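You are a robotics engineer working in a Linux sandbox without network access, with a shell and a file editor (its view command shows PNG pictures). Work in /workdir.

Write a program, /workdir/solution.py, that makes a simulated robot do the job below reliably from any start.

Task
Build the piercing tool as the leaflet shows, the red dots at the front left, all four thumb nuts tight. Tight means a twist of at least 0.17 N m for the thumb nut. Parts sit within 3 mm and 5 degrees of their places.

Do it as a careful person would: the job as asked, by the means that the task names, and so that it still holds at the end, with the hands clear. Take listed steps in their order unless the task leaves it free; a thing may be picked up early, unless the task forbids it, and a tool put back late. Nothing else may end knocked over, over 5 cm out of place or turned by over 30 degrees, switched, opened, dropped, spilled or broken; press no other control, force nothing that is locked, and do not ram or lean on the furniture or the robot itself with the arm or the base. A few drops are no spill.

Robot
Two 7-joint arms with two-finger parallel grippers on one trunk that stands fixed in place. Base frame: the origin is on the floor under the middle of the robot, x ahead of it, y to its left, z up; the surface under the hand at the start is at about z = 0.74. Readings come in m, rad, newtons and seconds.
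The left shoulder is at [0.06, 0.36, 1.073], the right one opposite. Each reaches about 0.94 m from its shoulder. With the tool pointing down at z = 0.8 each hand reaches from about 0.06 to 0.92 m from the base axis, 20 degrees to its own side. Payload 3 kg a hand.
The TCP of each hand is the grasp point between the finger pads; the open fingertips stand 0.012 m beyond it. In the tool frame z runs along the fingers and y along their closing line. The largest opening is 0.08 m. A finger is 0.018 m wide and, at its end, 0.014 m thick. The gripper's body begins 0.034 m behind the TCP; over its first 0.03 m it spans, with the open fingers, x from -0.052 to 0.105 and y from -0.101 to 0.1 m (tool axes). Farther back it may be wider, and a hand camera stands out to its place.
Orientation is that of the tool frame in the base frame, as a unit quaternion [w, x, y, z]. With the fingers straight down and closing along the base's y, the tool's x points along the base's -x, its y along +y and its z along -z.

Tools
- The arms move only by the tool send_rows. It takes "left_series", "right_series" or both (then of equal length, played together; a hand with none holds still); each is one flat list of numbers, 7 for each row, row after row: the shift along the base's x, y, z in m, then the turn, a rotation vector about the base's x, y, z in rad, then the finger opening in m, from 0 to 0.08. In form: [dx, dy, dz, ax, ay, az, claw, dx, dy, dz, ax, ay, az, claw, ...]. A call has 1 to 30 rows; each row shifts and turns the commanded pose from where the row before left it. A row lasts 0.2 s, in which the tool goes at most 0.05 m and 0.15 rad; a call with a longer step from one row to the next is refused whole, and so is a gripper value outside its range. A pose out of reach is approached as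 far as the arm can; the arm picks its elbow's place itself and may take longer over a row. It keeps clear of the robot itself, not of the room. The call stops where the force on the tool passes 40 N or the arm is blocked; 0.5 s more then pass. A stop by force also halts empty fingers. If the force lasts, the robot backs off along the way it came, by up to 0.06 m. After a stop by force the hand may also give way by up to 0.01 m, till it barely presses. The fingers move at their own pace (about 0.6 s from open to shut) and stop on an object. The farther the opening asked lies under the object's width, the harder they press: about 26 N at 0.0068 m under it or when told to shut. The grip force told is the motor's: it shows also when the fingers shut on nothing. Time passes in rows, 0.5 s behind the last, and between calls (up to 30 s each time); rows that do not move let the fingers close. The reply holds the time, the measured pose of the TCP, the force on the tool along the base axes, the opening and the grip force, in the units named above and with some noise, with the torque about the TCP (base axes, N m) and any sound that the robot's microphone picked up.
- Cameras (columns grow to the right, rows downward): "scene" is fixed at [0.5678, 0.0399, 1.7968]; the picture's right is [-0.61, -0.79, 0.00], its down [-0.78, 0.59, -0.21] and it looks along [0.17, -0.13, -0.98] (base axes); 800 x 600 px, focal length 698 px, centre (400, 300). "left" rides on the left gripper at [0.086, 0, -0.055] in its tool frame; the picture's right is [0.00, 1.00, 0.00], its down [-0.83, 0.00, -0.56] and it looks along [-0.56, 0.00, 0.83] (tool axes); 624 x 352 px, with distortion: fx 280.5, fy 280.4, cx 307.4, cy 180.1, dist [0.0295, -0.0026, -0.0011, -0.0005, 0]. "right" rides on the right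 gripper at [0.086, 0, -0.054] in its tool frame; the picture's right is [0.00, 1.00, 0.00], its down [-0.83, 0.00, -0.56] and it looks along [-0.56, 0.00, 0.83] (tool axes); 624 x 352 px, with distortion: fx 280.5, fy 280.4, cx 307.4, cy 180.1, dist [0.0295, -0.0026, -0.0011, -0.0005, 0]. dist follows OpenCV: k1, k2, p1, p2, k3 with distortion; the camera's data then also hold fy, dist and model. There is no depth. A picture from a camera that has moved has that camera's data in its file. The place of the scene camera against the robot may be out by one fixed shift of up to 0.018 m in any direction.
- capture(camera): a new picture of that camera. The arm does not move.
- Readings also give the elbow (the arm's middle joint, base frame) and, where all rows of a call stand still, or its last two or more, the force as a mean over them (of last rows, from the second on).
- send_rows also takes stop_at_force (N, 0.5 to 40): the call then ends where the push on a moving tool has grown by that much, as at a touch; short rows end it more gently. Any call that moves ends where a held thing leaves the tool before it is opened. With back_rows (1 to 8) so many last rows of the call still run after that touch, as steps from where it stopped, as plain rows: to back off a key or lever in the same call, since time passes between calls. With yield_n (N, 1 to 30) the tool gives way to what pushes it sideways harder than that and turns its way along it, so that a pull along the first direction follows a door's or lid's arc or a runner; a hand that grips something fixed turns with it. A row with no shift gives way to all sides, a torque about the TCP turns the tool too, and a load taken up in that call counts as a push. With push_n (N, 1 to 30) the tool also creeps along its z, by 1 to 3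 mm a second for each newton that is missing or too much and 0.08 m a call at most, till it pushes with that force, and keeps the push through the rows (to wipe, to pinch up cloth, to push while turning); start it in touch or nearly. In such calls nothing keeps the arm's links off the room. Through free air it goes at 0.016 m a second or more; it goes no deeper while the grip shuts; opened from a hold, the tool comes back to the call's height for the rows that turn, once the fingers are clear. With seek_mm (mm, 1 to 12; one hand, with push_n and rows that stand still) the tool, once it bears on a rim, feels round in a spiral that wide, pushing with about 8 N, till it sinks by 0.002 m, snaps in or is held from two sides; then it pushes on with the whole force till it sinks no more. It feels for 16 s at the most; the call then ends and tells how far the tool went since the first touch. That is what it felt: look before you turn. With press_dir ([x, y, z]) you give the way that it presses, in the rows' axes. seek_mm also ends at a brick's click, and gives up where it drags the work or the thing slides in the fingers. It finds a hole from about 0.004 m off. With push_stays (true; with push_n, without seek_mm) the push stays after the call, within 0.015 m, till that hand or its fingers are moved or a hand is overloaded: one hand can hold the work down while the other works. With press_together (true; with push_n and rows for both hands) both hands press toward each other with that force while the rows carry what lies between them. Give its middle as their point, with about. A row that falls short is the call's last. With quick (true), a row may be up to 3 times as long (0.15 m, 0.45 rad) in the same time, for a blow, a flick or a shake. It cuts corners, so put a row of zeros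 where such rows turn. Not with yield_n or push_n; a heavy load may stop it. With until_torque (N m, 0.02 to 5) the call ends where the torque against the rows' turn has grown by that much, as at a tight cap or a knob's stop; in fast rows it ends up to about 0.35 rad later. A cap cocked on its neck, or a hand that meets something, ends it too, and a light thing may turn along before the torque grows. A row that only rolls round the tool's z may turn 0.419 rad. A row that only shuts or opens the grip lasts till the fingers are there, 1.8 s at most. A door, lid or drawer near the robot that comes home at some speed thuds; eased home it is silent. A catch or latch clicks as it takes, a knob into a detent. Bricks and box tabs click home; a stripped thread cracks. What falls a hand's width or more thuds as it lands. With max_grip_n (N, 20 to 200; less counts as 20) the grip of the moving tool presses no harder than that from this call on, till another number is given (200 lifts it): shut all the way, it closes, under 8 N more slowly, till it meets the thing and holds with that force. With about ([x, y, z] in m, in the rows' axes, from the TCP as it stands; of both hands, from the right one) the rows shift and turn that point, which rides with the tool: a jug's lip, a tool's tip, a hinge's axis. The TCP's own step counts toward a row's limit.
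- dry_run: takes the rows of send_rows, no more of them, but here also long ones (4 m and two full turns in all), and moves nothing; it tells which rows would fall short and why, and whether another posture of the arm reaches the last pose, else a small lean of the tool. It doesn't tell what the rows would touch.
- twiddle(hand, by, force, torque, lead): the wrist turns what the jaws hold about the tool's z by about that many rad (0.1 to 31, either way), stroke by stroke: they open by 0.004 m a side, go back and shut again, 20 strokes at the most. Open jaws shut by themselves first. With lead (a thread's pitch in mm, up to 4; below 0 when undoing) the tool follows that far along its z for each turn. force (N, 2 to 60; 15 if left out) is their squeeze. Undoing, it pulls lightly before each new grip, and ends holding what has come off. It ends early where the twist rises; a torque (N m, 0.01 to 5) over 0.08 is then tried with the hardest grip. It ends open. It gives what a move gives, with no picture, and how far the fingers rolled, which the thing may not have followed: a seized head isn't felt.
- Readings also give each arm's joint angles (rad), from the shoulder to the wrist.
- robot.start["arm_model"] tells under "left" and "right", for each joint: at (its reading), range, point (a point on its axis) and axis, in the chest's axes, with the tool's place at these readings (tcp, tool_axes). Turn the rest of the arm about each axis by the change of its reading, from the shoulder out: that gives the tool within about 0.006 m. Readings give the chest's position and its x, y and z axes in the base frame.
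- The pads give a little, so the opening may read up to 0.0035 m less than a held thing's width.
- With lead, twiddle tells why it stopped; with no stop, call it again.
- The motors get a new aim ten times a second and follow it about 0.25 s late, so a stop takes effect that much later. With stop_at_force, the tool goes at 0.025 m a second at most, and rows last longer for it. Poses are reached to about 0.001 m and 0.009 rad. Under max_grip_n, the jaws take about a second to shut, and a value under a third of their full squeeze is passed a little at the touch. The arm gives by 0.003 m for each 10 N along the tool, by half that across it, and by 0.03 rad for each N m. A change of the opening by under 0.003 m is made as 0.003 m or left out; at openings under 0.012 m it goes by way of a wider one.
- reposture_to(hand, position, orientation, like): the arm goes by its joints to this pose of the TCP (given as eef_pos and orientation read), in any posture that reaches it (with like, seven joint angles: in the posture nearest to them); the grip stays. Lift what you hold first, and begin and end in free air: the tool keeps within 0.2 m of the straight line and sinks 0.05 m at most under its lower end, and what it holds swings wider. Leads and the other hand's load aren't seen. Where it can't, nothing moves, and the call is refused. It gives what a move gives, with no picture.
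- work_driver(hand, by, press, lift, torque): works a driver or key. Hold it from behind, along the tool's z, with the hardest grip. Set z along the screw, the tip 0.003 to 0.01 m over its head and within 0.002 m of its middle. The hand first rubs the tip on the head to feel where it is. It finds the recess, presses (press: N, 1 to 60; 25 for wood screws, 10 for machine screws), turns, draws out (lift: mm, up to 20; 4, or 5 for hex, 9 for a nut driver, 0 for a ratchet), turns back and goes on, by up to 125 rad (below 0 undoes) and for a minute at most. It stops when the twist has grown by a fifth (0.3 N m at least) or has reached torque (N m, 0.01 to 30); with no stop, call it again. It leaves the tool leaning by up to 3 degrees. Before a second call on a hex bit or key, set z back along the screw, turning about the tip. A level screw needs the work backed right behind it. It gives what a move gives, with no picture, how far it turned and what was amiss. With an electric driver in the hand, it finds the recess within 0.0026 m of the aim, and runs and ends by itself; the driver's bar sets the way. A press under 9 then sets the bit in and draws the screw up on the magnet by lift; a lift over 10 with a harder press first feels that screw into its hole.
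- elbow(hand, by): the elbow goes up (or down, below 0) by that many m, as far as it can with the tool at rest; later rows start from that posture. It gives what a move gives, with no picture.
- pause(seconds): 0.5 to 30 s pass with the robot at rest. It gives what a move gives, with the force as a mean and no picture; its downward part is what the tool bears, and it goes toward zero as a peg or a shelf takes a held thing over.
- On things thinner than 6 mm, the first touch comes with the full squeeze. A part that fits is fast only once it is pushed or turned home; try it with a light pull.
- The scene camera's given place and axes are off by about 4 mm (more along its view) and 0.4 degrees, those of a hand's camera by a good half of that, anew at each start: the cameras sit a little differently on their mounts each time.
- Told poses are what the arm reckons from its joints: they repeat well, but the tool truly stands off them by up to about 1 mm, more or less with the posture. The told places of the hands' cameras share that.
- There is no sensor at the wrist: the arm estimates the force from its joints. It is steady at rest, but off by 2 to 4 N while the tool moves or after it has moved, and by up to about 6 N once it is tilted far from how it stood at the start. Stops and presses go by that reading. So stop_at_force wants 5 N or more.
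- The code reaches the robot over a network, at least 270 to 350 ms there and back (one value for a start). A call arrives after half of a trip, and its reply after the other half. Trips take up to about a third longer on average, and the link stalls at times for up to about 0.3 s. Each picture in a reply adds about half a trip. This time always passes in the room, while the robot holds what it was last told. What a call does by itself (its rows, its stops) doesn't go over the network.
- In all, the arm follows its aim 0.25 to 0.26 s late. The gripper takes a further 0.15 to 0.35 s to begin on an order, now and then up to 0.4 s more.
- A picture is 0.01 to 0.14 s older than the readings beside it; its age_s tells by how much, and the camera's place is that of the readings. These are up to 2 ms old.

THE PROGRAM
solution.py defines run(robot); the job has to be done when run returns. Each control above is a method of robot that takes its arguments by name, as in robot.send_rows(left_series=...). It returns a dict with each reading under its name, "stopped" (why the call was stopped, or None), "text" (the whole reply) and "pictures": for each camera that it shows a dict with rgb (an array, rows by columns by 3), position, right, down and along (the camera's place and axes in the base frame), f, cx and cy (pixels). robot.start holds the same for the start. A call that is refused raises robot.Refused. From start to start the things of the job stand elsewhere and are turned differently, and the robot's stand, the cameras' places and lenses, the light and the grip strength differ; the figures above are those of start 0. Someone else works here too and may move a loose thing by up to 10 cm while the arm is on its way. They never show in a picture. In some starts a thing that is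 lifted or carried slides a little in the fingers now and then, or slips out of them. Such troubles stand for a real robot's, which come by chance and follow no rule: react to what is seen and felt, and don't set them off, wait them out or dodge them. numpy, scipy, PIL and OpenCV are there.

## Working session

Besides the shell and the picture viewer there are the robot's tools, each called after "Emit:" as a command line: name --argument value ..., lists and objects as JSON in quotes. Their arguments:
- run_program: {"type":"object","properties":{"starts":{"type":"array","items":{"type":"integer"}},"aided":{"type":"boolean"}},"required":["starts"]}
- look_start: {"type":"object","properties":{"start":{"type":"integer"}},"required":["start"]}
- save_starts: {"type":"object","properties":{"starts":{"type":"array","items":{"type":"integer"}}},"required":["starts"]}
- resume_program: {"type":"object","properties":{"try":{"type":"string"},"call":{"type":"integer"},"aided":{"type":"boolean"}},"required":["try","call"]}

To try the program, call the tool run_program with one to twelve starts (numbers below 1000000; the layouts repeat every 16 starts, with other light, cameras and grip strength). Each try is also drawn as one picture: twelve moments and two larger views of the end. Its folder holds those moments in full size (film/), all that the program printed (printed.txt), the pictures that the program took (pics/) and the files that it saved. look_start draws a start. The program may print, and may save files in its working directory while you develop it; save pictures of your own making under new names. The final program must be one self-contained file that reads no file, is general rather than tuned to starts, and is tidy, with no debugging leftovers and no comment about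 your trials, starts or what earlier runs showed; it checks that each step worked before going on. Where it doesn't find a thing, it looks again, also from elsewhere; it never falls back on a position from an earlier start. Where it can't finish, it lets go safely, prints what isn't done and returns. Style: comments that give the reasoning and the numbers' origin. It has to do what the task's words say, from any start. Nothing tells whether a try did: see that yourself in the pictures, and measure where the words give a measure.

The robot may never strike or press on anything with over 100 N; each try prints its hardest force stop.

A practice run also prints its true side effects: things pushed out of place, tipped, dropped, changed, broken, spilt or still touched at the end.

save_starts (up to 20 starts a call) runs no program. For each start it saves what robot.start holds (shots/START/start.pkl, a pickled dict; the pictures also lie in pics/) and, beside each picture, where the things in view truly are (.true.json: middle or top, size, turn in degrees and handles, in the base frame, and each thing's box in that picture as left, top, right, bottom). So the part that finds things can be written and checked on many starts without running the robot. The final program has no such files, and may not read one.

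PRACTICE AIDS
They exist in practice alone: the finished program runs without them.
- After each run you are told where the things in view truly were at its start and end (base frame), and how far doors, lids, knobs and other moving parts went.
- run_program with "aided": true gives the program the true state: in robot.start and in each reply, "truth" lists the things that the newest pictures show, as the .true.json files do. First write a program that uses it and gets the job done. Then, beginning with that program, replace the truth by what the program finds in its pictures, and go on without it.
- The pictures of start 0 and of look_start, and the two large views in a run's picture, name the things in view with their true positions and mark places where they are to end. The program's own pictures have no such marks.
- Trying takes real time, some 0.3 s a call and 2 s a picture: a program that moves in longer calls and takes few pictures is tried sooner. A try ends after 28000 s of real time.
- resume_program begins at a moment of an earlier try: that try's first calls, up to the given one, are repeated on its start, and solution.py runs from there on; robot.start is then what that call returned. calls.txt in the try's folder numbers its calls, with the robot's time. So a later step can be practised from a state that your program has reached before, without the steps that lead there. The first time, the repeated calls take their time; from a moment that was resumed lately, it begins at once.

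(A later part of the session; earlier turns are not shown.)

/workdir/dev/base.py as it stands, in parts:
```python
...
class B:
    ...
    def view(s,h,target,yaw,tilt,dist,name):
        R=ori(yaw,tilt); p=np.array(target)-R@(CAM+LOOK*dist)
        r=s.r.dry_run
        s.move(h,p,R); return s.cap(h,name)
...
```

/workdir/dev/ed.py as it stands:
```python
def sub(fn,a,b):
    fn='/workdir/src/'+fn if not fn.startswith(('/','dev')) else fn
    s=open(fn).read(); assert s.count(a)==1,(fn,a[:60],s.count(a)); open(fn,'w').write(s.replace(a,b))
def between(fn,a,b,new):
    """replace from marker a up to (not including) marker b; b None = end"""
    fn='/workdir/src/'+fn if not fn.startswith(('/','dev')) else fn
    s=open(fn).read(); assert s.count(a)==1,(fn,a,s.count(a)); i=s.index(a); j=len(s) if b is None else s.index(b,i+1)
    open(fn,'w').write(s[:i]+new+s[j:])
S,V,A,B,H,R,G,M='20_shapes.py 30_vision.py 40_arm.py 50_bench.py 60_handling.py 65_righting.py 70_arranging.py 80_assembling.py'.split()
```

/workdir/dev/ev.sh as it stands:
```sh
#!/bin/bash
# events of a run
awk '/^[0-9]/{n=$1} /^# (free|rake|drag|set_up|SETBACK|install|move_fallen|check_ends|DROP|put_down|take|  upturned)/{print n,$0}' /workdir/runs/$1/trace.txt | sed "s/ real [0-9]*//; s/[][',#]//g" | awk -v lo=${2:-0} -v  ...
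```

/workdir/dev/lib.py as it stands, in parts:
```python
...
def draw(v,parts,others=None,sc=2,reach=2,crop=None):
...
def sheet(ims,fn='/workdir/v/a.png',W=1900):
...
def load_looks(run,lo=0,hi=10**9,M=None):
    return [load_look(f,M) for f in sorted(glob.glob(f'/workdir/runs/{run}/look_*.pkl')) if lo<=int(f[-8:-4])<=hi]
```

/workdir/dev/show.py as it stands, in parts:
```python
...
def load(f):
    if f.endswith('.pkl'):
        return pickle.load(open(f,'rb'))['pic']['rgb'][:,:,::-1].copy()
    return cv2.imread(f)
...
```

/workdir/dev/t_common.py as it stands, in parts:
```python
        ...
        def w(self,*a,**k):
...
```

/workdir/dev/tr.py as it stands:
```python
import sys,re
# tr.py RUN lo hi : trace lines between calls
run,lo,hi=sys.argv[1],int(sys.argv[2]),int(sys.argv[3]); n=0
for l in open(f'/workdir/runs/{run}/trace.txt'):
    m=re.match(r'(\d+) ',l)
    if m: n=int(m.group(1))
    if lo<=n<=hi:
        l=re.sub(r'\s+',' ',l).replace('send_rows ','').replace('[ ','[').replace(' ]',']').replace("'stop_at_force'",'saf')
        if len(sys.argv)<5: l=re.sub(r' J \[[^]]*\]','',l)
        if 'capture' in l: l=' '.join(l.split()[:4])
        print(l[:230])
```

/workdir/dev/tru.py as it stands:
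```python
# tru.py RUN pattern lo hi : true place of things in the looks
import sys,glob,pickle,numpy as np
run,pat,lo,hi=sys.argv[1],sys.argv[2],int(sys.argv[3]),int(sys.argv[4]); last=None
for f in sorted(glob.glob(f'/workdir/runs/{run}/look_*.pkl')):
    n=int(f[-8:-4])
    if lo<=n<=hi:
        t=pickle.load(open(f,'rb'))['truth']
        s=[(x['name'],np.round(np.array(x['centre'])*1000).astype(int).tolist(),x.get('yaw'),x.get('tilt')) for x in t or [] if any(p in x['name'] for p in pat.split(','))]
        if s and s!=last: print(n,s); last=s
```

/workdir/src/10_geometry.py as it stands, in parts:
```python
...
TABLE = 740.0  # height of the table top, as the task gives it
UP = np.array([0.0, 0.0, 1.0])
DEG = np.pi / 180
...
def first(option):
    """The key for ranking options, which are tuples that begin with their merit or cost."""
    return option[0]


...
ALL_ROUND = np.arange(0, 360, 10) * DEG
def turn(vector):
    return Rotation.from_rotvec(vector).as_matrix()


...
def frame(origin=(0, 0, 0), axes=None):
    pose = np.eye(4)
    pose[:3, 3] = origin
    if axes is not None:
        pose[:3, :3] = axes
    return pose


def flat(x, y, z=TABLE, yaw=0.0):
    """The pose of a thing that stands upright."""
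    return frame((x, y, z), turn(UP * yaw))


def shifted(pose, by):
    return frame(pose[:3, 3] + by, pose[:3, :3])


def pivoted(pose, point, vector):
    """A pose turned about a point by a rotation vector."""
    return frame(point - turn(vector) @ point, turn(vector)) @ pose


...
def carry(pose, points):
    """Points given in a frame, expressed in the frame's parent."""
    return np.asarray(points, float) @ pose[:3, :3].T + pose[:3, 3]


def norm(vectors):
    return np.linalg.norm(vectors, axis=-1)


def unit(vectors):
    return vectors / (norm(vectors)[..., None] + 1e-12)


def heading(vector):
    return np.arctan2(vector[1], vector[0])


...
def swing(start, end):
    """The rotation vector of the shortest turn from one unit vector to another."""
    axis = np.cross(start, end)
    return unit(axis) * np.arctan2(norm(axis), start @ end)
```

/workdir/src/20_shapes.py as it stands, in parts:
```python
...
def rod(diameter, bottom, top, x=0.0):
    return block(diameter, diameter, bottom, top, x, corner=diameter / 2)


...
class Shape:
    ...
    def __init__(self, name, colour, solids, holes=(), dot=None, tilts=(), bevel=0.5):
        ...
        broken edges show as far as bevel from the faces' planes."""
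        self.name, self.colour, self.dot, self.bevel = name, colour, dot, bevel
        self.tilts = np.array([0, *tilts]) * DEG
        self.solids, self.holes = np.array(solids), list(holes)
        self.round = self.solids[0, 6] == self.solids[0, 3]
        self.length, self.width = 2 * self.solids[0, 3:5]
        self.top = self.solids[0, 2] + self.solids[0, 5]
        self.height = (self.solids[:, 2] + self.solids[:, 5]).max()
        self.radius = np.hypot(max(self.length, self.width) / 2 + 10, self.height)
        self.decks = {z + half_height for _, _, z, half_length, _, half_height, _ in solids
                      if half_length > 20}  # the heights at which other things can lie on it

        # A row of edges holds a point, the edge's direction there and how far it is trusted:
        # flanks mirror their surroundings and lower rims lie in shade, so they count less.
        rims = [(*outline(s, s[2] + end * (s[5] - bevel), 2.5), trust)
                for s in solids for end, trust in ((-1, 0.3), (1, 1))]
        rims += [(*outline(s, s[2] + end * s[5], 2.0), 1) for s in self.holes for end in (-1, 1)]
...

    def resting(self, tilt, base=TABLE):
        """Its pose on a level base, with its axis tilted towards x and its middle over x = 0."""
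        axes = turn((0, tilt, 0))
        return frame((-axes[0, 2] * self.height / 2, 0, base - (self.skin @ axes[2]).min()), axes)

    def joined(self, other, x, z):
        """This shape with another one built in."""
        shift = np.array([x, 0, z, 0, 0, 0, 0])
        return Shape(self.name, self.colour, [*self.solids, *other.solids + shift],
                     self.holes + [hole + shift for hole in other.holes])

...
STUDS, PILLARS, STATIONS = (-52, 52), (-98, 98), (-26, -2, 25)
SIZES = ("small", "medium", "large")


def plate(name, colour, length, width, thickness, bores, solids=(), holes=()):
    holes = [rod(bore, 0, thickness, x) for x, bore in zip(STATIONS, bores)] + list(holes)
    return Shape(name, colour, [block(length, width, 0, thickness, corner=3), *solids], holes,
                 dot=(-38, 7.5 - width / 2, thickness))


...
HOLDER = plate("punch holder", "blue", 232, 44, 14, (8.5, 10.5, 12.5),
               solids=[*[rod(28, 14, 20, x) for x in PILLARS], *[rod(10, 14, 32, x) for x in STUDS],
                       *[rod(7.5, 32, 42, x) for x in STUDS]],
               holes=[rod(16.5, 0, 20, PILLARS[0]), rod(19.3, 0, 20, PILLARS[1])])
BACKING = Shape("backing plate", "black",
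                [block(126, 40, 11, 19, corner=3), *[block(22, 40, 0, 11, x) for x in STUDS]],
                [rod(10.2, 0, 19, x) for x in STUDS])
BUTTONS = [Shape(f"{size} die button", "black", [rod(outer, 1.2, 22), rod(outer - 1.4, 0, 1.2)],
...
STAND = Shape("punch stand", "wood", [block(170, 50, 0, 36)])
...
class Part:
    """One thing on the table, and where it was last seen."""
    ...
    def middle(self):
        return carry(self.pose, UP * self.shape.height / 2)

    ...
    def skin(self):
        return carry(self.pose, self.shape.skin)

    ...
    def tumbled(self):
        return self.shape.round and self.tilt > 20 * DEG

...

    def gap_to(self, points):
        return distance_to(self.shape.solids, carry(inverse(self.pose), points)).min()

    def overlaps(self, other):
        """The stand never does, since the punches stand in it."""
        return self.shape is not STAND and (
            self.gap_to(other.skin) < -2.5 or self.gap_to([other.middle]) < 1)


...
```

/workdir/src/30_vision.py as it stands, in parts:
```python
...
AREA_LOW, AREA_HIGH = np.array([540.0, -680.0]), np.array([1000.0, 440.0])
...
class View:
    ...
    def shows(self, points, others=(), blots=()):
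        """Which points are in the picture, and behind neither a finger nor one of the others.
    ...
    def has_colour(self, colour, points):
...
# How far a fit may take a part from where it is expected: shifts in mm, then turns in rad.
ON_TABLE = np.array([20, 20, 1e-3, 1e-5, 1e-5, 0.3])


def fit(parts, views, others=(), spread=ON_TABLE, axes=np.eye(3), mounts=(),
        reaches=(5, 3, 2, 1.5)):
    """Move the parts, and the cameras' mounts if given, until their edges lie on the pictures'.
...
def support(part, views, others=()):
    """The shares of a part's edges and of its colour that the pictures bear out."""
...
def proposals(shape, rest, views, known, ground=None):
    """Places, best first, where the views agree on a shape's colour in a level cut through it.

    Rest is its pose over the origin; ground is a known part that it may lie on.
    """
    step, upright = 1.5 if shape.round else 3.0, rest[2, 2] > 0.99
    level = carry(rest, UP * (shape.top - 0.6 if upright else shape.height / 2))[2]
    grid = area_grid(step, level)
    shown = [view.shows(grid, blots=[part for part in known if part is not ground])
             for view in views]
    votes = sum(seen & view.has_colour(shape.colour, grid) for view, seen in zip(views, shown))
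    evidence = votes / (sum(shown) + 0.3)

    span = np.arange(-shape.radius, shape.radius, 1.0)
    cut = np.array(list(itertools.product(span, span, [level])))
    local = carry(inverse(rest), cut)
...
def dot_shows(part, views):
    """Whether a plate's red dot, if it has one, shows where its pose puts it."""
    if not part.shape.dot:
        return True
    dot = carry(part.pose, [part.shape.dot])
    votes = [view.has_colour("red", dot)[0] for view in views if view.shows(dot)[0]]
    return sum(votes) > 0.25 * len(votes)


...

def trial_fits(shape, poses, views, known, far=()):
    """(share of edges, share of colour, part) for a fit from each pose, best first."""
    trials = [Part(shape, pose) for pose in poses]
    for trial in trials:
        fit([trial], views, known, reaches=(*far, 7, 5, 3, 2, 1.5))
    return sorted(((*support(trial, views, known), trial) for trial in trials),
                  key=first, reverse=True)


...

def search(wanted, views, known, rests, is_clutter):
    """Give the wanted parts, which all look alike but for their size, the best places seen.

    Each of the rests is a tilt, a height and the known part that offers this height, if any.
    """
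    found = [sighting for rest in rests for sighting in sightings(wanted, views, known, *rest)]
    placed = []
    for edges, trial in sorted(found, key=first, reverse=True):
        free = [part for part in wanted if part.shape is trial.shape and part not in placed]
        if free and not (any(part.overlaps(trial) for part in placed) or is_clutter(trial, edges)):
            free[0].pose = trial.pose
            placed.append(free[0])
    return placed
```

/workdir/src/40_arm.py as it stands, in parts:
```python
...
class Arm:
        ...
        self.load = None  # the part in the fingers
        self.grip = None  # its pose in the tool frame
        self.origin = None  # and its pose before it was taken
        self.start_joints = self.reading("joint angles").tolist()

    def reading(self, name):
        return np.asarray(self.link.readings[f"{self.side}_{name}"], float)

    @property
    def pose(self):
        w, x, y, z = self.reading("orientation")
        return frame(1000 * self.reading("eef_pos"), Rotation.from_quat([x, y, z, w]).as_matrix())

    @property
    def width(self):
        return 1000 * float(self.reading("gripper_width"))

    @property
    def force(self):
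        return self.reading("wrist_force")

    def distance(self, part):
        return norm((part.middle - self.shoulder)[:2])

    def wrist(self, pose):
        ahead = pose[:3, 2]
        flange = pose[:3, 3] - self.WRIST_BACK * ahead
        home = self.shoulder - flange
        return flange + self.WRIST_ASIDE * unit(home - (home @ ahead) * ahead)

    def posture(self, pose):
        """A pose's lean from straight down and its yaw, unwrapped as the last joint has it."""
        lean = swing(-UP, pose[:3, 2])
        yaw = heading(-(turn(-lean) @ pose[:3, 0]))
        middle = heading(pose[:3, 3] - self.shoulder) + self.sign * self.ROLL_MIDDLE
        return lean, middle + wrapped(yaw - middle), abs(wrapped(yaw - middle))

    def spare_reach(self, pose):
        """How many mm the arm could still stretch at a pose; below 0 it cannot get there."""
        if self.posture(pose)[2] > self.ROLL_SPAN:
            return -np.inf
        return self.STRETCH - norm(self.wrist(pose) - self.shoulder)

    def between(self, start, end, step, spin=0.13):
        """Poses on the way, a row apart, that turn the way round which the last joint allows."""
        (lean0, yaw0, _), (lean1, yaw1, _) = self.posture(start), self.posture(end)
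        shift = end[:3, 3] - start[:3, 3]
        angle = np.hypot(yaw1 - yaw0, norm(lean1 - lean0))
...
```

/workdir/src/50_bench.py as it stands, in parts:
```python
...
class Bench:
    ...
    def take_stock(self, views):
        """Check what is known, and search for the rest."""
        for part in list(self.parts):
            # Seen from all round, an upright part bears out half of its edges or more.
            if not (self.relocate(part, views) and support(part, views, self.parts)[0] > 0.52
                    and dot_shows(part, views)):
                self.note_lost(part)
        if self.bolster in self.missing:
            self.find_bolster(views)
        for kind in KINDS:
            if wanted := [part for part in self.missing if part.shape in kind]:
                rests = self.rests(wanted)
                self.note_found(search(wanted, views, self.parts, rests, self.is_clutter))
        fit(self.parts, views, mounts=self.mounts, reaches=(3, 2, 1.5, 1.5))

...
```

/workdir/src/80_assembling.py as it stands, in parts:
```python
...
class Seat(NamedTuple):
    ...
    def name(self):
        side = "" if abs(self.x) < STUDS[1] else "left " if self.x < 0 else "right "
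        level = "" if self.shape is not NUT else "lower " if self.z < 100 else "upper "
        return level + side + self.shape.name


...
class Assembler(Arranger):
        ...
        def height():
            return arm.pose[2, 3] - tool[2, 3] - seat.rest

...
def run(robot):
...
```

```bash
cd /workdir && python3 dev/tru.py 060_start127 "backing" 700 900 | cut -c1-100; bash dev/ev.sh 060_start127 715 830 | cut -c1-100; python3 dev/tr.py 060_start127 728 734 | grep -v support | cut -c1-130; python3 dev/tru.py 060_start122 "holder,backing" 925 1000 | cut -c1-140;  python3 dev/tr.py 060_start122 934 939 | grep -v support | cut -c1-130
```

```text
706 [('backing plate', [617, -340, 750], -91.0, 0)]
742 [('backing plate', [600, -342, 750], -91.0, 180)]
801 [('backing plate', [680, -51, 886], -85.0, 180)]
812 [('backing plate', [681, -49, 894], -84.0, 180)]
823 [('backing plate', [680, -49, 893], -85.0, 179)]
829 [('backing plate', [681, -50, 861], -85.0, 180)]
724  install backing plate
724  take right backing plate 
733  SETBACK what was held has slipped out
788  install backing plate
788  take right backing plate 
829  install upper left thumb nut
829  take right thumb nut 
728 1580.2 capture r
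729 1582.2 r 1 [0. 0. 0.] 50.0 -> [616.6 -339.3 788.2] F [2.4, 0.1, 2.0] w 49.9 0.0 
730 1584.9 r 9 [0.72 0.42 -30.] 50.0 {saf: 10} -> [617.5 -339. 757.9] F [0.8, -0.1, 1.7] w 49.9 0.0 
731 1586.8 r 1 [0. 0. 0.] 0.0 -> [617.3 -338.9 758.] F [0.4, -0.3, 1.2] w 39.8 43.7 
732 1588.3 r 3 [0. 0. 15.] 0.0 -> [617.5 -339. 772.2] F [1.0, -0.2, -5.7] w 39.8 44.0 
733 1590.4 r 6 [0. 0. 132.] 0.0 -> [617.2 -338.9 904.8] F [-0.6, 0.6, -0.2] w 6.6 0.1 stopped in row 6 (right hand): the held thin
# SETBACK what was held has slipped out 
# let_go ['left'] real 1426 
734 1591.9 l 1 [0. 0. 0.] 36.8 -> [399.9 450.1 1049.4] F [0.7, -1.0, -0.4] w 36.7 0.1 
927 [('punch holder', [721, -489, 761], 3.0, 0), ('backing plate', [634, -342, 750], -89.0, 0)]
947 [('punch holder', [696, -383, 776], -34.0, 86), ('backing plate', [634, -342, 750], -89.0, 0)]
934 1899.2 r 1 [0.47 0.99 0.4] 54.0 -> [721.8 -490.4 754.2] F [0.5, -1.1, 0.6] w 53.9 0.1 
935 1901.2 r 1 [0. 0. 0.] 0.0 -> [721.9 -490.1 754.4] F [-0.1, -0.6, 1.0] w 43.9 34.3 
936 1902.6 r 3 [0. 0. 15.] 0.0 -> [721. -490.3 769.] F [-0.4, -1.1, -3.9] w 43.9 34.0 
937 1904.6 r 5 [0. 0. 115.9] 0.0 -> [721.1 -490.8 885.2] F [1.7, -0.1, -3.7] w 43.9 34.5 
938 1906.7 r 18 [-83.18 441.39 0.] 0.0 -> [693.5 -341.9 885.8] F [1.5, -1.9, 1.1] w 0.0 0.0 stopped in row 7 (right hand): the hel
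# SETBACK what was held has slipped out 
# let_go ['left'] real 1582 
939 1908.1 l 1 [0. 0. 0.] 49.1 -> [399.4 448.2 1048.7] F [-1.2, -0.1, 1.6] w 49.1 0.0 
```

```bash
cd /workdir && cat dev/z1.py; ls runs/060_start122/look_09[4-9]* | tr '\n' ' ' | sed 's/runs.060_start122.look_//g'; echo; ls runs/060_start127/look_07[3-9]* | tr '\n' ' ' | sed 's/runs.060_start127.look_//g'
```

```text
# z1.py RUN name n... : zoomed crops round the true place of a thing
exec(open('/workdir/dev/lib.py').read())
SZ=int(os.environ.get("SZ",300))
def zoom(v,name,r=22,sc=6,gamma=0.5):
    out=[]
    for x in v.d['truth']:
        if x['name']==name:
            c=np.array(x['centre'])*1000; uv=v.project(c[None])[0]; d=norm(c-v.pose[:3,3]); k=r*280/d
            M=np.array([[-k/(SZ/2),0,uv[0]+k],[0,-k/(SZ/2),uv[1]+k]])
            im=cv2.warpAffine(v.d['pic']['rgb'][...,::-1].copy(),M,(SZ,SZ),flags=cv2.INTER_CUBIC|cv2.WARP_INVERSE_MAP)
            im=(255*(im/255)**gamma).astype(np.uint8)
            cv2.putText(im,'%d t%s'%(v.n,x['tilt']),(3,18),0,0.6,(0,255,255),2); out.append(im)
    return out
if __name__=='__main__':
    ims=[]
    for a in sys.argv[1:]:
        if '_start' in a: run=a
        elif not a.isdigit(): name=a
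        else: ims+=zoom(load_look(f'/workdir/runs/{run}/look_%04d.pkl'%int(a)),name,r=float(os.environ.get('R',22)))
    sheet(ims,W=1800)
0947.pkl 0949.pkl 0951.pkl 0953.pkl 0956.pkl 0958.pkl 0960.pkl 0962.pkl 0965.pkl 0968.pkl 0971.pkl 0973.pkl 0975.pkl 0977.pkl 0980.pkl 0983.pkl 0986.pkl 0990.pkl 0993.pkl 0997.pkl 0999.pkl 
0742.pkl 0744.pkl 0747.pkl 0749.pkl 0752.pkl 0754.pkl 0756.pkl 0759.pkl 0763.pkl 0766.pkl 0769.pkl 0771.pkl 0773.pkl 0775.pkl 0777.pkl 0779.pkl 0782.pkl 0785.pkl 0788.pkl 0792.pkl 
```

```bash
cd /workdir && R=130 SZ=380 python3 dev/z1.py 060_start122 "punch holder" 956 958 960 962 && cp v/a.png v/b.png && R=75 SZ=380 python3 dev/z1.py 060_start127 "backing plate" 728 792 754 823 && python3 -c "
import cv2,numpy as np
a,b=cv2.imread('v/a.png'),cv2.imread('v/b.png'); w=min(a.shape[1],b.shape[1]); cv2.imwrite('v/a.png',np.vstack([b[:,:w],a[:,:w]]))"
```

```text
(no output)
```

View /workdir/v/a.png

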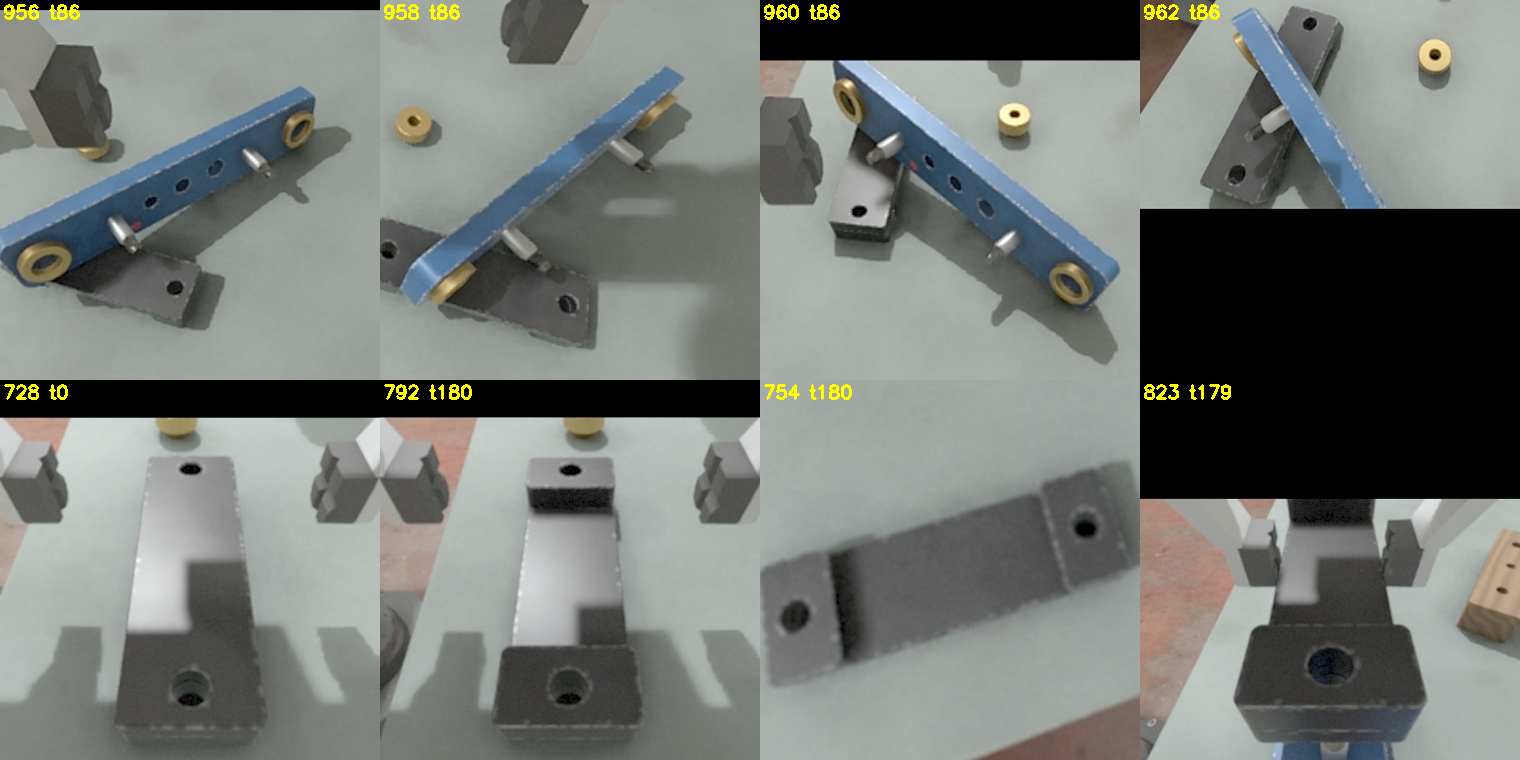

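```bash
cd /workdir && cat > dev/sl.py <<'EOF'
import sys,glob,pickle,re,numpy as np,collections
C=collections.Counter(); nr=0
for d in sorted(glob.glob('/workdir/runs/0*')):
    if d[14:17] not in sys.argv[1:]: continue
    try: L=open(d+'/trace.txt').read().split('\n')
    except: continue
    nr+=1; name=None;n=0
    for i,l in enumerate(L):
        if l.startswith('# take'): name=l.split("'")[3]
        elif l[:1].isdigit(): n=int(l.split()[0]); last=l
        elif l.startswith('# SETBACK') and ('slipped' in l or 'come up' in l):
            C[name]+=1
            if 'plate' in name or 'holder' in name:
                for f in sorted(glob.glob(d+'/look_*.pkl')):
                    if int(f[-8:-4])>n:
                        t=[x for x in pickle.load(open(f,'rb'))['truth'] or [] if x['name']==name]
                        if t: print(d[14:],n,name,re.search(r'-> (\[[^\]]*\])',last)[1],np.round(np.array(t[0]['centre'])*1000),t[0]['tilt']); break
print(nr,C)
EOF
python3 dev/sl.py 041 044 048 053 059 060; ls runs | cut -c1-3 | uniq -c | awk '$1>2' | tr '\n' ' '
```

```text
044_start69 800 punch holder [ 730.1 -521.5  769.7] [ 731. -521.  761.] 0
044_start77 654 punch holder [704.7 -28.4 878.6] [595. -31. 754.] 124
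048_start85 251 die plate [ 823.4 -227.6  785.9] [ 825. -229.  747.] 0
048_start85 252 die plate [ 398.1  449.6 1048.7] [ 825. -229.  747.] 0
048_start87 855 backing plate [ 638.2 -306.9  846.5] [ 648. -305.  750.] 0
048_start89 545 stripper plate [ 745.3 -313.4  884.7] [ 756. -345.  745.] 0
048_start92 842 backing plate [ 691.8 -309.1  772. ] [ 685. -307.  750.] 0
053_start101 1054 stripper plate [ 735.4 -204.6  883.8] [ 741. -235.  745.] 0
053_start101 1245 punch holder [ 731.3 -520.   831.6] [ 731. -520.  761.] 0
053_start96 216 die plate [ 833.2 -277.3  846.2] [ 829. -278.  747.] 0
053_start96 1207 punch holder [ 804.9 -205.7  873.4] [ 788. -187.  761.] 0
059_start114 802 punch holder [ 765.8 -497.5  773.6] [ 766. -498.  761.] 0
060_start122 938 punch holder [ 693.5 -341.9  885.8] [ 696. -383.  776.] 86
060_start127 733 backing plate [ 617.2 -338.9  904.8] [ 600. -342.  750.] 180
64 Counter({'medium die button': 6, 'punch holder': 6, 'spacer': 5, 'thumb nut': 4, 'small die button': 4, 'large die button': 3, 'die plate': 3, 'backing plate': 3, 'die spring': 2, 'stripper plate': 2, 'large punch': 2, 'small punch': 1, 'medium punch': 1})
      8 041      12 044      12 048      12 053      10 059      10 060 
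```

```bash
cd /workdir && cat > /tmp/e.py <<'EOF'
exec(open('dev/ed.py').read())
Gm='10_geometry.py'
sub(Gm,'''    return unit(axis) * np.arctan2(norm(axis), start @ end)
''','''    return unit(axis) * np.arctan2(norm(axis), start @ end)


def squared(pose, point, direction):
    """A pose turned about a point until the nearest of its axes lies along a direction."""
    axes = np.vstack([pose[:3, :3].T, -pose[:3, :3].T])
    return pivoted(pose, point, swing(axes[(axes @ direction).argmax()], direction))
''')
sub(S,'''        self.radius = np.hypot(''','''        self.centre = UP * (self.height if self.round else self.top) / 2
        self.radius = np.hypot(''')
between(S,'''    def resting(self''','''    def joined(''','''    def laid(self, axes, base):
        """Its pose with given axes on a level base, with its middle over the origin."""
        return frame((*-axes[:2] @ self.centre, base - (self.skin @ axes[2]).min()), axes)

    def resting(self, tilt, base=TABLE):
        """A round thing tilts towards x, and a plate rolls over its long edge."""
        return self.laid(turn((0, tilt, 0) if self.round else (tilt, 0, 0)), base)

''')
sub(S,'''def plate(name, colour, length, width, thickness, bores, solids=(), holes=()):''','''def plate(name, colour, length, width, thickness, bores, solids=(), holes=(), tilts=ROLLS):''')
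sub(S,'''dot=(-38, 7.5 - width / 2, thickness))''','''dot=(-38, 7.5 - width / 2, thickness), tilts=tilts)''')
sub(S,'''SIZES = ("small", "medium", "large")
''','''SIZES = ("small", "medium", "large")
ROLLS = (90, -90, 180)
''')
sub(S,'''rod(19.3, 0, 20, PILLARS[1])])''','''rod(19.3, 0, 20, PILLARS[1])],
               tilts=(90, -90, 124, -124))''')
sub(S,'''[rod(10.2, 0, 19, x) for x in STUDS])''','''[rod(10.2, 0, 19, x) for x in STUDS], tilts=ROLLS)''')
sub(S,"return carry(self.pose, UP * self.shape.height / 2)","return carry(self.pose, self.shape.centre)")
sub(S,"return self.shape.round and self.tilt > 20 * DEG","return self.tilt > (20 if self.shape.round else 2) * DEG")
between(S,'''    @property
    def bed(self)''','''    def gap_to(''','''    @property
    def on_end(self):
        return not self.shape.round and abs(self.pose[2, 0]) > 0.7

    @property
    def bed(self):
        """A level frame under its middle, with x along a lying plate, or else towards the top."""
        lengthwise = self.pose[:3, 2 if self.shape.round or self.on_end else 0]
        return flat(*self.middle[:2], self.skin[:, 2].min(), heading(lengthwise))

    def settle(self, tilt, base):
        """Take it to have come to rest on a level base, in the resting pose nearest to a tilt."""
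        if self.shape.round:
            tilt = min(self.shape.tilts, key=lambda resting: abs(resting - tilt))
            self.pose = self.bed @ self.shape.resting(tilt, 0)
        else:
            self.pose = squared(self.pose, self.middle, UP)
        self.pose = shifted(self.pose, UP * (base - self.bed[2, 3]))

    def span(self, tool):
        """Its size along a tool's closing line, once the pads have squared it."""
        sizes = 2 * (self.shape.solids[0, 3:6])
        if self.shape.round:
            sizes[2] = self.shape.height
        return sizes[abs(tool[:3, 1] @ self.pose[:3, :3]).argmax()]

    def breadth(self, tool):
        """The room that it needs between the fingers, which is more for a plate that leans."""
        lean = 0 if self.shape.round else abs(self.pose[2, 1:3]).min()
        return self.span(tool) + self.shape.width * lean

''')
# vision
sub(V,'''    level = carry(rest, UP * (shape.top - 0.6 if upright else shape.height / 2))[2]
''','''    middle = shape.centre if shape.round else shape.solids[0, :3]
    level = carry(rest, UP * (shape.top - 0.6) if upright else middle)[2]
''')
sub(V,'''ON_TABLE = np.array([20, 20, 1e-3, 1e-5, 1e-5, 0.3])
''','''ON_TABLE = np.array([20, 20, 1e-3, 1e-5, 1e-5, 0.3])
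ASKEW = np.array([20, 20, 10, 0.2, 0.2, 0.3])
''')
sub(V,'''    dot = carry(part.pose, [part.shape.dot])
    votes = [view.has_colour("red", dot)[0] for view in views if view.shows(dot)[0]]
''','''    dot = carry(part.pose, [part.shape.dot])
    votes = [view.has_colour("red", dot)[0] for view in views
             if view.shows(dot)[0] and unit(view.pose[:3, 3] - dot[0]) @ part.pose[:3, 2] > 0.2]
''')
between(V,'''def trial_fits(''','''def search(''','''def trial_fits(shape, poses, views, known, far=(), spread=ON_TABLE):
    """(share of edges, share of colour, part) for a fit from each pose, best first."""
    trials = [Part(shape, pose) for pose in poses]
    views = [view for view in views if view.shows(trials[0].skin[::5]).any()] or views
    for trial in trials:
        fit([trial], views, known, spread, reaches=(*far, 7, 5, 3, 2, 1.5))
    return sorted(((*support(trial, views, known), trial) for trial in trials),
                  key=first, reverse=True)


def plate_fits(shape, place, rests, views, known, *leeway):
    """Colour tells a plate's place only roughly: first find its sides, then its ends."""
    sides = [place @ flat(0, y, 0) @ rest for y in (0, -8, 8) for rest in rests]
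    pose = trial_fits(shape, sides, views, known, *leeway)[0][2].pose
    ends = [pose @ flat(x, 0, 0, spin * DEG)
            for x in range(-21, 22, 7) for spin in ((0, 180) if shape.dot else (0,))]
    return trial_fits(shape, ends, views, known, *leeway)


def sightings(wanted, views, known, tilt, base, ground):
    """(score, part) for whatever looks like one of the wanted parts at that tilt and height."""
    shapes = list(dict.fromkeys(part.shape for part in wanted))
    typical = shapes[len(shapes) // 2]
    lying = typical.round and np.sin(tilt) > 0.1
    places = proposals(typical, typical.resting(tilt, base), views, known, ground)
    for place, shape in itertools.product(
            itertools.islice(places, len(wanted) + (3 if typical.round else 1)), shapes):
        rest = shape.resting(tilt, base)
        if shape.round:
            fits = trial_fits(shape, [place @ flat(0, 0, 0, spin) @ rest
                                      for spin in (ALL_ROUND[::6] if lying else [0])], views, known)
        else:
            fits = plate_fits(shape, place, [rest], views, known)
        if len(shape.tilts) > 1 and not shape.round and wanted[0].pose is not None:
            # A fallen plate may lean on something. A freer fit has to be clearly the better one.
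            rests = [shape.laid(turn(np.array([roll, pitch, 0]) * DEG) @ rest[:3, :3], base)
                     for roll, pitch in [(0, 6), (0, -6), (0, 14), (0, -14), (20, 0), (-20, 0)]]
            fits += [(edges - 0.05, paint, trial) for edges, paint, trial
                     in plate_fits(shape, place, rests, views, known, (14, 10), ASKEW)]
        for edges, paint, trial in fits:
            # A lying part shows mostly its flanks, whose edges are faint.
            if (edges > (0.33 if lying else 0.45) and paint > 0.3 and trial.middle[0] > AREA_LOW[0]
                    and not any(part.overlaps(trial) for part in known)):
                if dot_shows(trial, views):
                    yield edges, trial
                elif trial.tumbled:
                    yield edges - 0.15, trial


''')
sub(B,'''                    and dot_shows(part, views)):''','''                    and (part.tumbled or dot_shows(part, views))):''')
EOF
python3 /tmp/e.py; cat > dev/pf.py <<'EOF'
# pf.py RUN lo hi : redo take_stock on the looks lo..hi
exec(open('/workdir/dev/lib.py').read())
def redo(run,lo,hi,verbose=True):
    vs=load_looks(run,lo,hi); job=vs[0].job
    for v in vs: v.mount=getattr(job,v.d['side']).mount
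    T={x['name']:x for v in vs for x in v.d['truth']}
    miss=[p.name for p in job.missing]; t=time.time(); sg=sightings; rec=[]
    def s2(w,*a):
        r=list(sg(w,*a))
        if r and not w[0].shape.round: b=max(r,key=first); rec.append('%s %d/%d:%.2f t%.0f'%(w[0].name[:3],round(a[2]/DEG),a[3]-740,b[0],b[1].tilt/DEG))
        return r
    globals()['sightings']=s2
    job.take_stock(vs); globals()['sightings']=sg
    print(run,lo,len(vs),'missing',miss,'->',[p.name for p in job.missing],'%.0fs'%(time.time()-t),'; '.join(rec) if verbose else '')
    for p in job.parts:
        if not p.shape.round and p.name in T and (p.name in miss or p.tumbled or T[p.name]['tilt']>1):
            x=T[p.name]; print('   ',p.name,carry(p.pose,UP*p.shape.height/2).round(),round(heading(p.pose[:3,0])/DEG),round(p.tilt/DEG),'true',np.round(np.array(x['centre'])*1000),x['yaw'],x['tilt'])
    return job,vs
if __name__=='__main__': redo(sys.argv[1],int(sys.argv[2]),int(sys.argv[3]))
EOF
bash dev/ev.sh 044_start77 650 760 | head -3; (python3 dev/pf.py 060_start122 947 993 & python3 dev/pf.py 060_start127 742 788 & python3 dev/pf.py 044_start77 660 708 & python3 dev/pf.py 048_start89 550 600 & python3 dev/pf.py 048_start87 860 910 & python3 dev/pf.py 053_start96 220 272 & wait) 2>&1 | cut -c1-330; nproc
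```

```text
654  SETBACK the punch holder has slipped out
Still running in the background as job /tmp/bash_jobs.1000/ae31492a98e8 (pid 4800).
```

```bash
cd /workdir && nproc; uptime; ps aux | grep pf.py | head; cat /tmp/bash_jobs.1000/ae31492a98e8/stdout
```

```text
2
 09:20:04 up 12:05,  0 users,  load average: 1.27, 2.27, 1.57
agent     4850  0.0  0.0   4320  2652 ?        S    09:20   0:00 grep pf.py
654  SETBACK the punch holder has slipped out
```

```bash
sleep 100; cat /tmp/bash_jobs.1000/ae31492a98e8/stdout; ps aux | grep pf.py | head -3
```

```text
654  SETBACK the punch holder has slipped out
agent     4871  0.0  0.0   4320  2636 ?        S    09:21   0:00 grep pf.py
```

```bash
kill 4815; sleep 1; cat /tmp/bash_jobs.1000/ae31492a98e8/stdout
```

```text
654  SETBACK the punch holder has slipped out
053_start96 220 19 missing ['die plate'] -> [] 232s die 0/0:0.93 t0; die 90/0:0.45 t146; die -90/0:0.39 t35; die 180/0:0.74 t180
    die plate [ 829. -278.  747.] -88 0 true [ 829. -278.  747.] -88.0 0
060_start127 742 19 missing ['backing plate'] -> [] 236s bac 0/0:0.49 t0; bac 180/0:0.56 t179
    backing plate [ 600. -342.  750.] -91 179 true [ 600. -342.  750.] -91.0 180
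048_start87 860 19 missing ['backing plate'] -> [] 259s bac 0/0:0.73 t0; bac -90/0:0.68 t0
    backing plate [ 648. -305.  750.] -83 0 true [ 648. -305.  750.] -83.0 0
048_start89 550 19 missing ['stripper plate'] -> [] 279s str 0/0:0.87 t0; str -90/0:0.67 t179; str 180/0:0.71 t180
    stripper plate [ 755. -345.  745.] -83 0 true [ 756. -345.  745.] -83.0 0
060_start122 947 19 missing ['punch holder'] -> [] 490s pun 90/0:0.59 t86
    punch holder [ 696. -384.  776.] -34 86 true [ 696. -383.  776.] -34.0 86
2
```

```bash
cd /workdir && cat > /tmp/t.py <<'EOF'
__name__='x'
exec(open('/workdir/dev/pf.py').read())
import cProfile,pstats
cProfile.run("redo('060_start127',742,788)",'/tmp/prof')
pstats.Stats('/tmp/prof').sort_stats('cumtime').print_stats(22)
EOF
python3 /tmp/t.py | cut -c1-130 | tail -28
```

```text
   Ordered by: cumulative time
   List reduced from 408 to 22 due to restriction <22>

   ncalls  tottime  percall  cumtime  percall filename:lineno(function)
        1    0.000    0.000   62.429   62.429 {built-in method builtins.exec}
        1    0.002    0.002   62.429   62.429 <string>:1(<module>)
        1    0.000    0.000   62.426   62.426 <string>:3(redo)
        1    0.001    0.001   61.558   61.558 <string>:1106(take_stock)
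       36    0.004    0.000   57.153    1.588 <string>:666(trial_fits)
    21678    3.270    0.000   55.027    0.003 <string>:496(match)
      293    1.165    0.004   50.699    0.173 <string>:535(fit)
        1    0.000    0.000   44.430   44.430 <string>:715(search)
        4    0.000    0.000   44.430   11.107 <string>:8(s2)
       12    0.001    0.000   44.430    3.702 <string>:685(sightings)
       16    0.001    0.000   43.587    2.724 <string>:676(plate_fits)
    33370    9.286    0.000   24.929    0.001 <string>:154(hidden_by)
    25419    1.527    0.000   23.520    0.001 <string>:451(shows)
    21678    1.393    0.000   19.955    0.001 <string>:226(edges)
   562163   17.780    0.000   17.780    0.000 {method 'reduce' of 'numpy.ufunc' objects}
        4    0.000    0.000   13.569    3.392 <string>:1036(relocate)
     4068    0.000    0.000   13.569    0.003 {built-in method builtins.max}
        8    0.000    0.000   13.568    1.696 <string>:1048(<genexpr>)
      296    0.045    0.000    9.699    0.033 <string>:579(support)
   226192    4.216    0.000    9.346    0.000 <string>:440(project)
338708/273530    0.093    0.000    9.106    0.000 {built-in method builtins.sorted}
      328    0.001    0.000    9.030    0.028 <string>:672(<genexpr>)
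```

```bash
cd /workdir && cat > /tmp/e.py <<'EOF'
exec(open('dev/ed.py').read())
between(S,'''    solids = np.asarray(solids)[:, None]
    start, ray, half''','''class Shape''','''    solids, points = np.asarray(solids).T[..., None], points.T.copy()[:, None]
    start, ray, half = points - solids[:3], eye[:, None, None] - points + 1e-9, solids[3:6] + grow
    near, far = (-np.sign(ray) * half - start) / ray, (np.sign(ray) * half - start) / ray
    enter, leave = near.max(0).clip(0), far.min(0).clip(max=1)
    # Within its bounding box a rod is hit only if the ray comes near enough to its axis.
    closest = -(start[:2] * ray[:2]).sum(0) / (ray[:2] ** 2).sum(0)
    passing = np.hypot(*start[:2] + closest.clip(enter, leave) * ray[:2])
    is_rod = solids[6] == solids[3]
    return ((enter < leave) & (~is_rod | (passing < half[0]))).any(0)


''')
between(V,'''def plate_fits(''','''    placed = []''','''def plate_fits(shape, place, rests, views, known, *leeway):
    """Colour tells a plate's place only roughly: first find its sides, then its ends."""
    sides = [place @ flat(0, y, 0) @ rest for y in (0, -8, 8) for rest in rests]
    pose = trial_fits(shape, sides, views, known, *leeway)[0][2].pose
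    return [trial_fits(shape, [pose @ flat(x, 0, 0, spin) for x in range(-21, 22, 7)],
                       views, known, *leeway)[0] for spin in ((0, np.pi) if shape.dot else (0,))]


def leaning_fits(shape, place, rest, views, known):
    """Fits for a plate that leans on something. The five best views do for the rough work."""
    level = Part(shape, place @ rest)
    best = sorted(views, key=lambda view: (norm(view.pose[:3, 3] - level.middle)
                                           / (view.shows(level.skin, known).sum() + 1)))[:5]
    rests = [shape.laid(turn((roll * DEG, pitch * DEG, 0)) @ rest[:3, :3], level.bed[2, 3])
             for roll, pitch in [(0, 5), (0, -5), (0, 14), (0, -14), (20, 0), (-20, 0)]]
    rough = plate_fits(shape, place, rests, best, known, (14, 10), ASKEW)
    fits = trial_fits(shape, [trial.pose for _, _, trial in rough], views, known, spread=ASKEW)
    # So free a fit has to be clearly better than a level one.
    return [(edges - 0.05, paint, trial) for edges, paint, trial in fits]


def sightings(wanted, views, known, tilt, base, ground):
    """(score, part) for whatever looks like one of the wanted parts at that tilt and height."""
    shapes = list(dict.fromkeys(part.shape for part in wanted))
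    typical = shapes[len(shapes) // 2]
    lying = typical.round and np.sin(tilt) > 0.1
    places = proposals(typical, typical.resting(tilt, base), views, known, ground)
    for place, shape in itertools.product(
            itertools.islice(places, len(wanted) + (3 if typical.round else 1)), shapes):
        rest = shape.resting(tilt, base)
        if shape.round:
            fits = trial_fits(shape, [place @ flat(0, 0, 0, spin) @ rest
                                      for spin in (ALL_ROUND[::6] if lying else [0])], views, known)
        else:
            fits = plate_fits(shape, place, [rest], views, known)
            if wanted[0].pose is not None and shape is not STAND:
                fits += leaning_fits(shape, place, rest, views, known)
        for edges, paint, trial in fits:
            # A lying part shows mostly its flanks, whose edges are faint.
            if (edges > (0.33 if lying else 0.45) and paint > 0.3 and trial.middle[0] > AREA_LOW[0]
                    and not any(part.overlaps(trial) for part in known)):
                if dot_shows(trial, views):
                    yield edges, trial
                elif trial.tumbled:
                    yield edges - 0.15, trial


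def search(wanted, views, known, rests, is_clutter):
    """Give the wanted parts, which all look alike but for their size, the best places seen.

    Each of the rests is a tilt, a height and the known part that offers this height, if any.
    """
    found = []
    for edges, trial in (one for rest in rests for one in sightings(wanted, views, known, *rest)):
        found.append((edges, trial))
        if edges > 0.7 and not (trial.shape.round or trial.tumbled):
            break  # a plate in a wrong pose does not get so far
''')
EOF
python3 /tmp/e.py; (timeout 500 python3 dev/pf.py 044_start77 660 708 & (python3 dev/pf.py 060_start127 742 788; python3 dev/pf.py 060_start122 947 993 ; python3 dev/pf.py 048_start87 860 910 ) & wait) 2>&1 | cut -c1-330
```

```text
060_start127 742 19 missing ['backing plate'] -> [] 29s bac 0/0:0.49 t0; bac 180/0:0.56 t179
    backing plate [ 600. -342.  750.] -91 179 true [ 600. -342.  750.] -91.0 180
060_start122 947 19 missing ['punch holder'] -> [] 148s pun 90/0:0.59 t86
    punch holder [ 696. -384.  776.] -34 86 true [ 696. -383.  776.] -34.0 86
048_start87 860 19 missing ['backing plate'] -> [] 13s bac 0/0:0.73 t0
    backing plate [ 648. -305.  750.] -83 0 true [ 648. -305.  750.] -83.0 0
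044_start77 660 19 missing ['punch holder'] -> [] 289s pun 124/0:0.45 t124
    punch holder [596. -31. 755.] -89 124 true [595. -31. 754.] -89.0 124
```

```bash
cd /workdir && cat > /tmp/t.py <<'EOF'
exec(open('/workdir/dev/lib.py').read())
ims=[]
for run,lo,hi,shape,pose in (('044_start77',660,708,HOLDER,flat(607,-31,0,-89*DEG)@HOLDER.resting(124*DEG)),('060_start127',742,788,BACKING,flat(600,-342,0,-91*DEG)@BACKING.resting(np.pi))):
    vs=load_looks(run,lo,hi); job=vs[0].job
    for sp in (ON_TABLE,ASKEW):
        e,c,p=trial_fits(shape,[pose,pose@flat(0,0,0,np.pi)],vs,job.parts,spread=sp)[0]; print(round(e,2),round(c,2),p.middle,p.tilt/DEG,p.skin[:,2].min())
    print([round(float(support(p,[v],job.parts)[0]),2) for v in vs])
    b=sorted(vs,key=lambda v:norm(v.pose[:3,3]-p.middle)/(v.shows(p.skin,job.parts).sum()+1))[:3]
    ims+=[draw(v,[p],job.parts,sc=3,crop=8) for v in b[::2]]
sheet(ims,W=1700)
EOF
python3 /tmp/t.py
```

```text
0.6 0.96 [607.28 -31.09 762.62] 123.99999925910696 739.9999745401176
0.62 0.96 [607.19 -31.18 761.79] 123.6731942893089 739.3185386626352
[0.68, 0.55, 0.0, 0.0, 0.0, 0.41, 0.0, 0.72, 0.0, 0.21, 0.6, 0.63, 0.61, 0.54, 0.0, 0.25, 0.65, 0.46, 0.67]
0.56 0.91 [ 599.51 -341.43  749.5 ] 179.99999680547154 740.0000141988056
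0.61 0.9 [ 599.69 -341.59  750.05] 179.20806261768016 739.9485382836496
[0.67, 0.0, 0.64, 0.0, 0.61, 0.71, 0.61, 0.54, 0.62, 0.59, 0.0, 0.0, 0.47, 0.0, 0.0, 0.0, 0.0, 0.0, 0.0]
```

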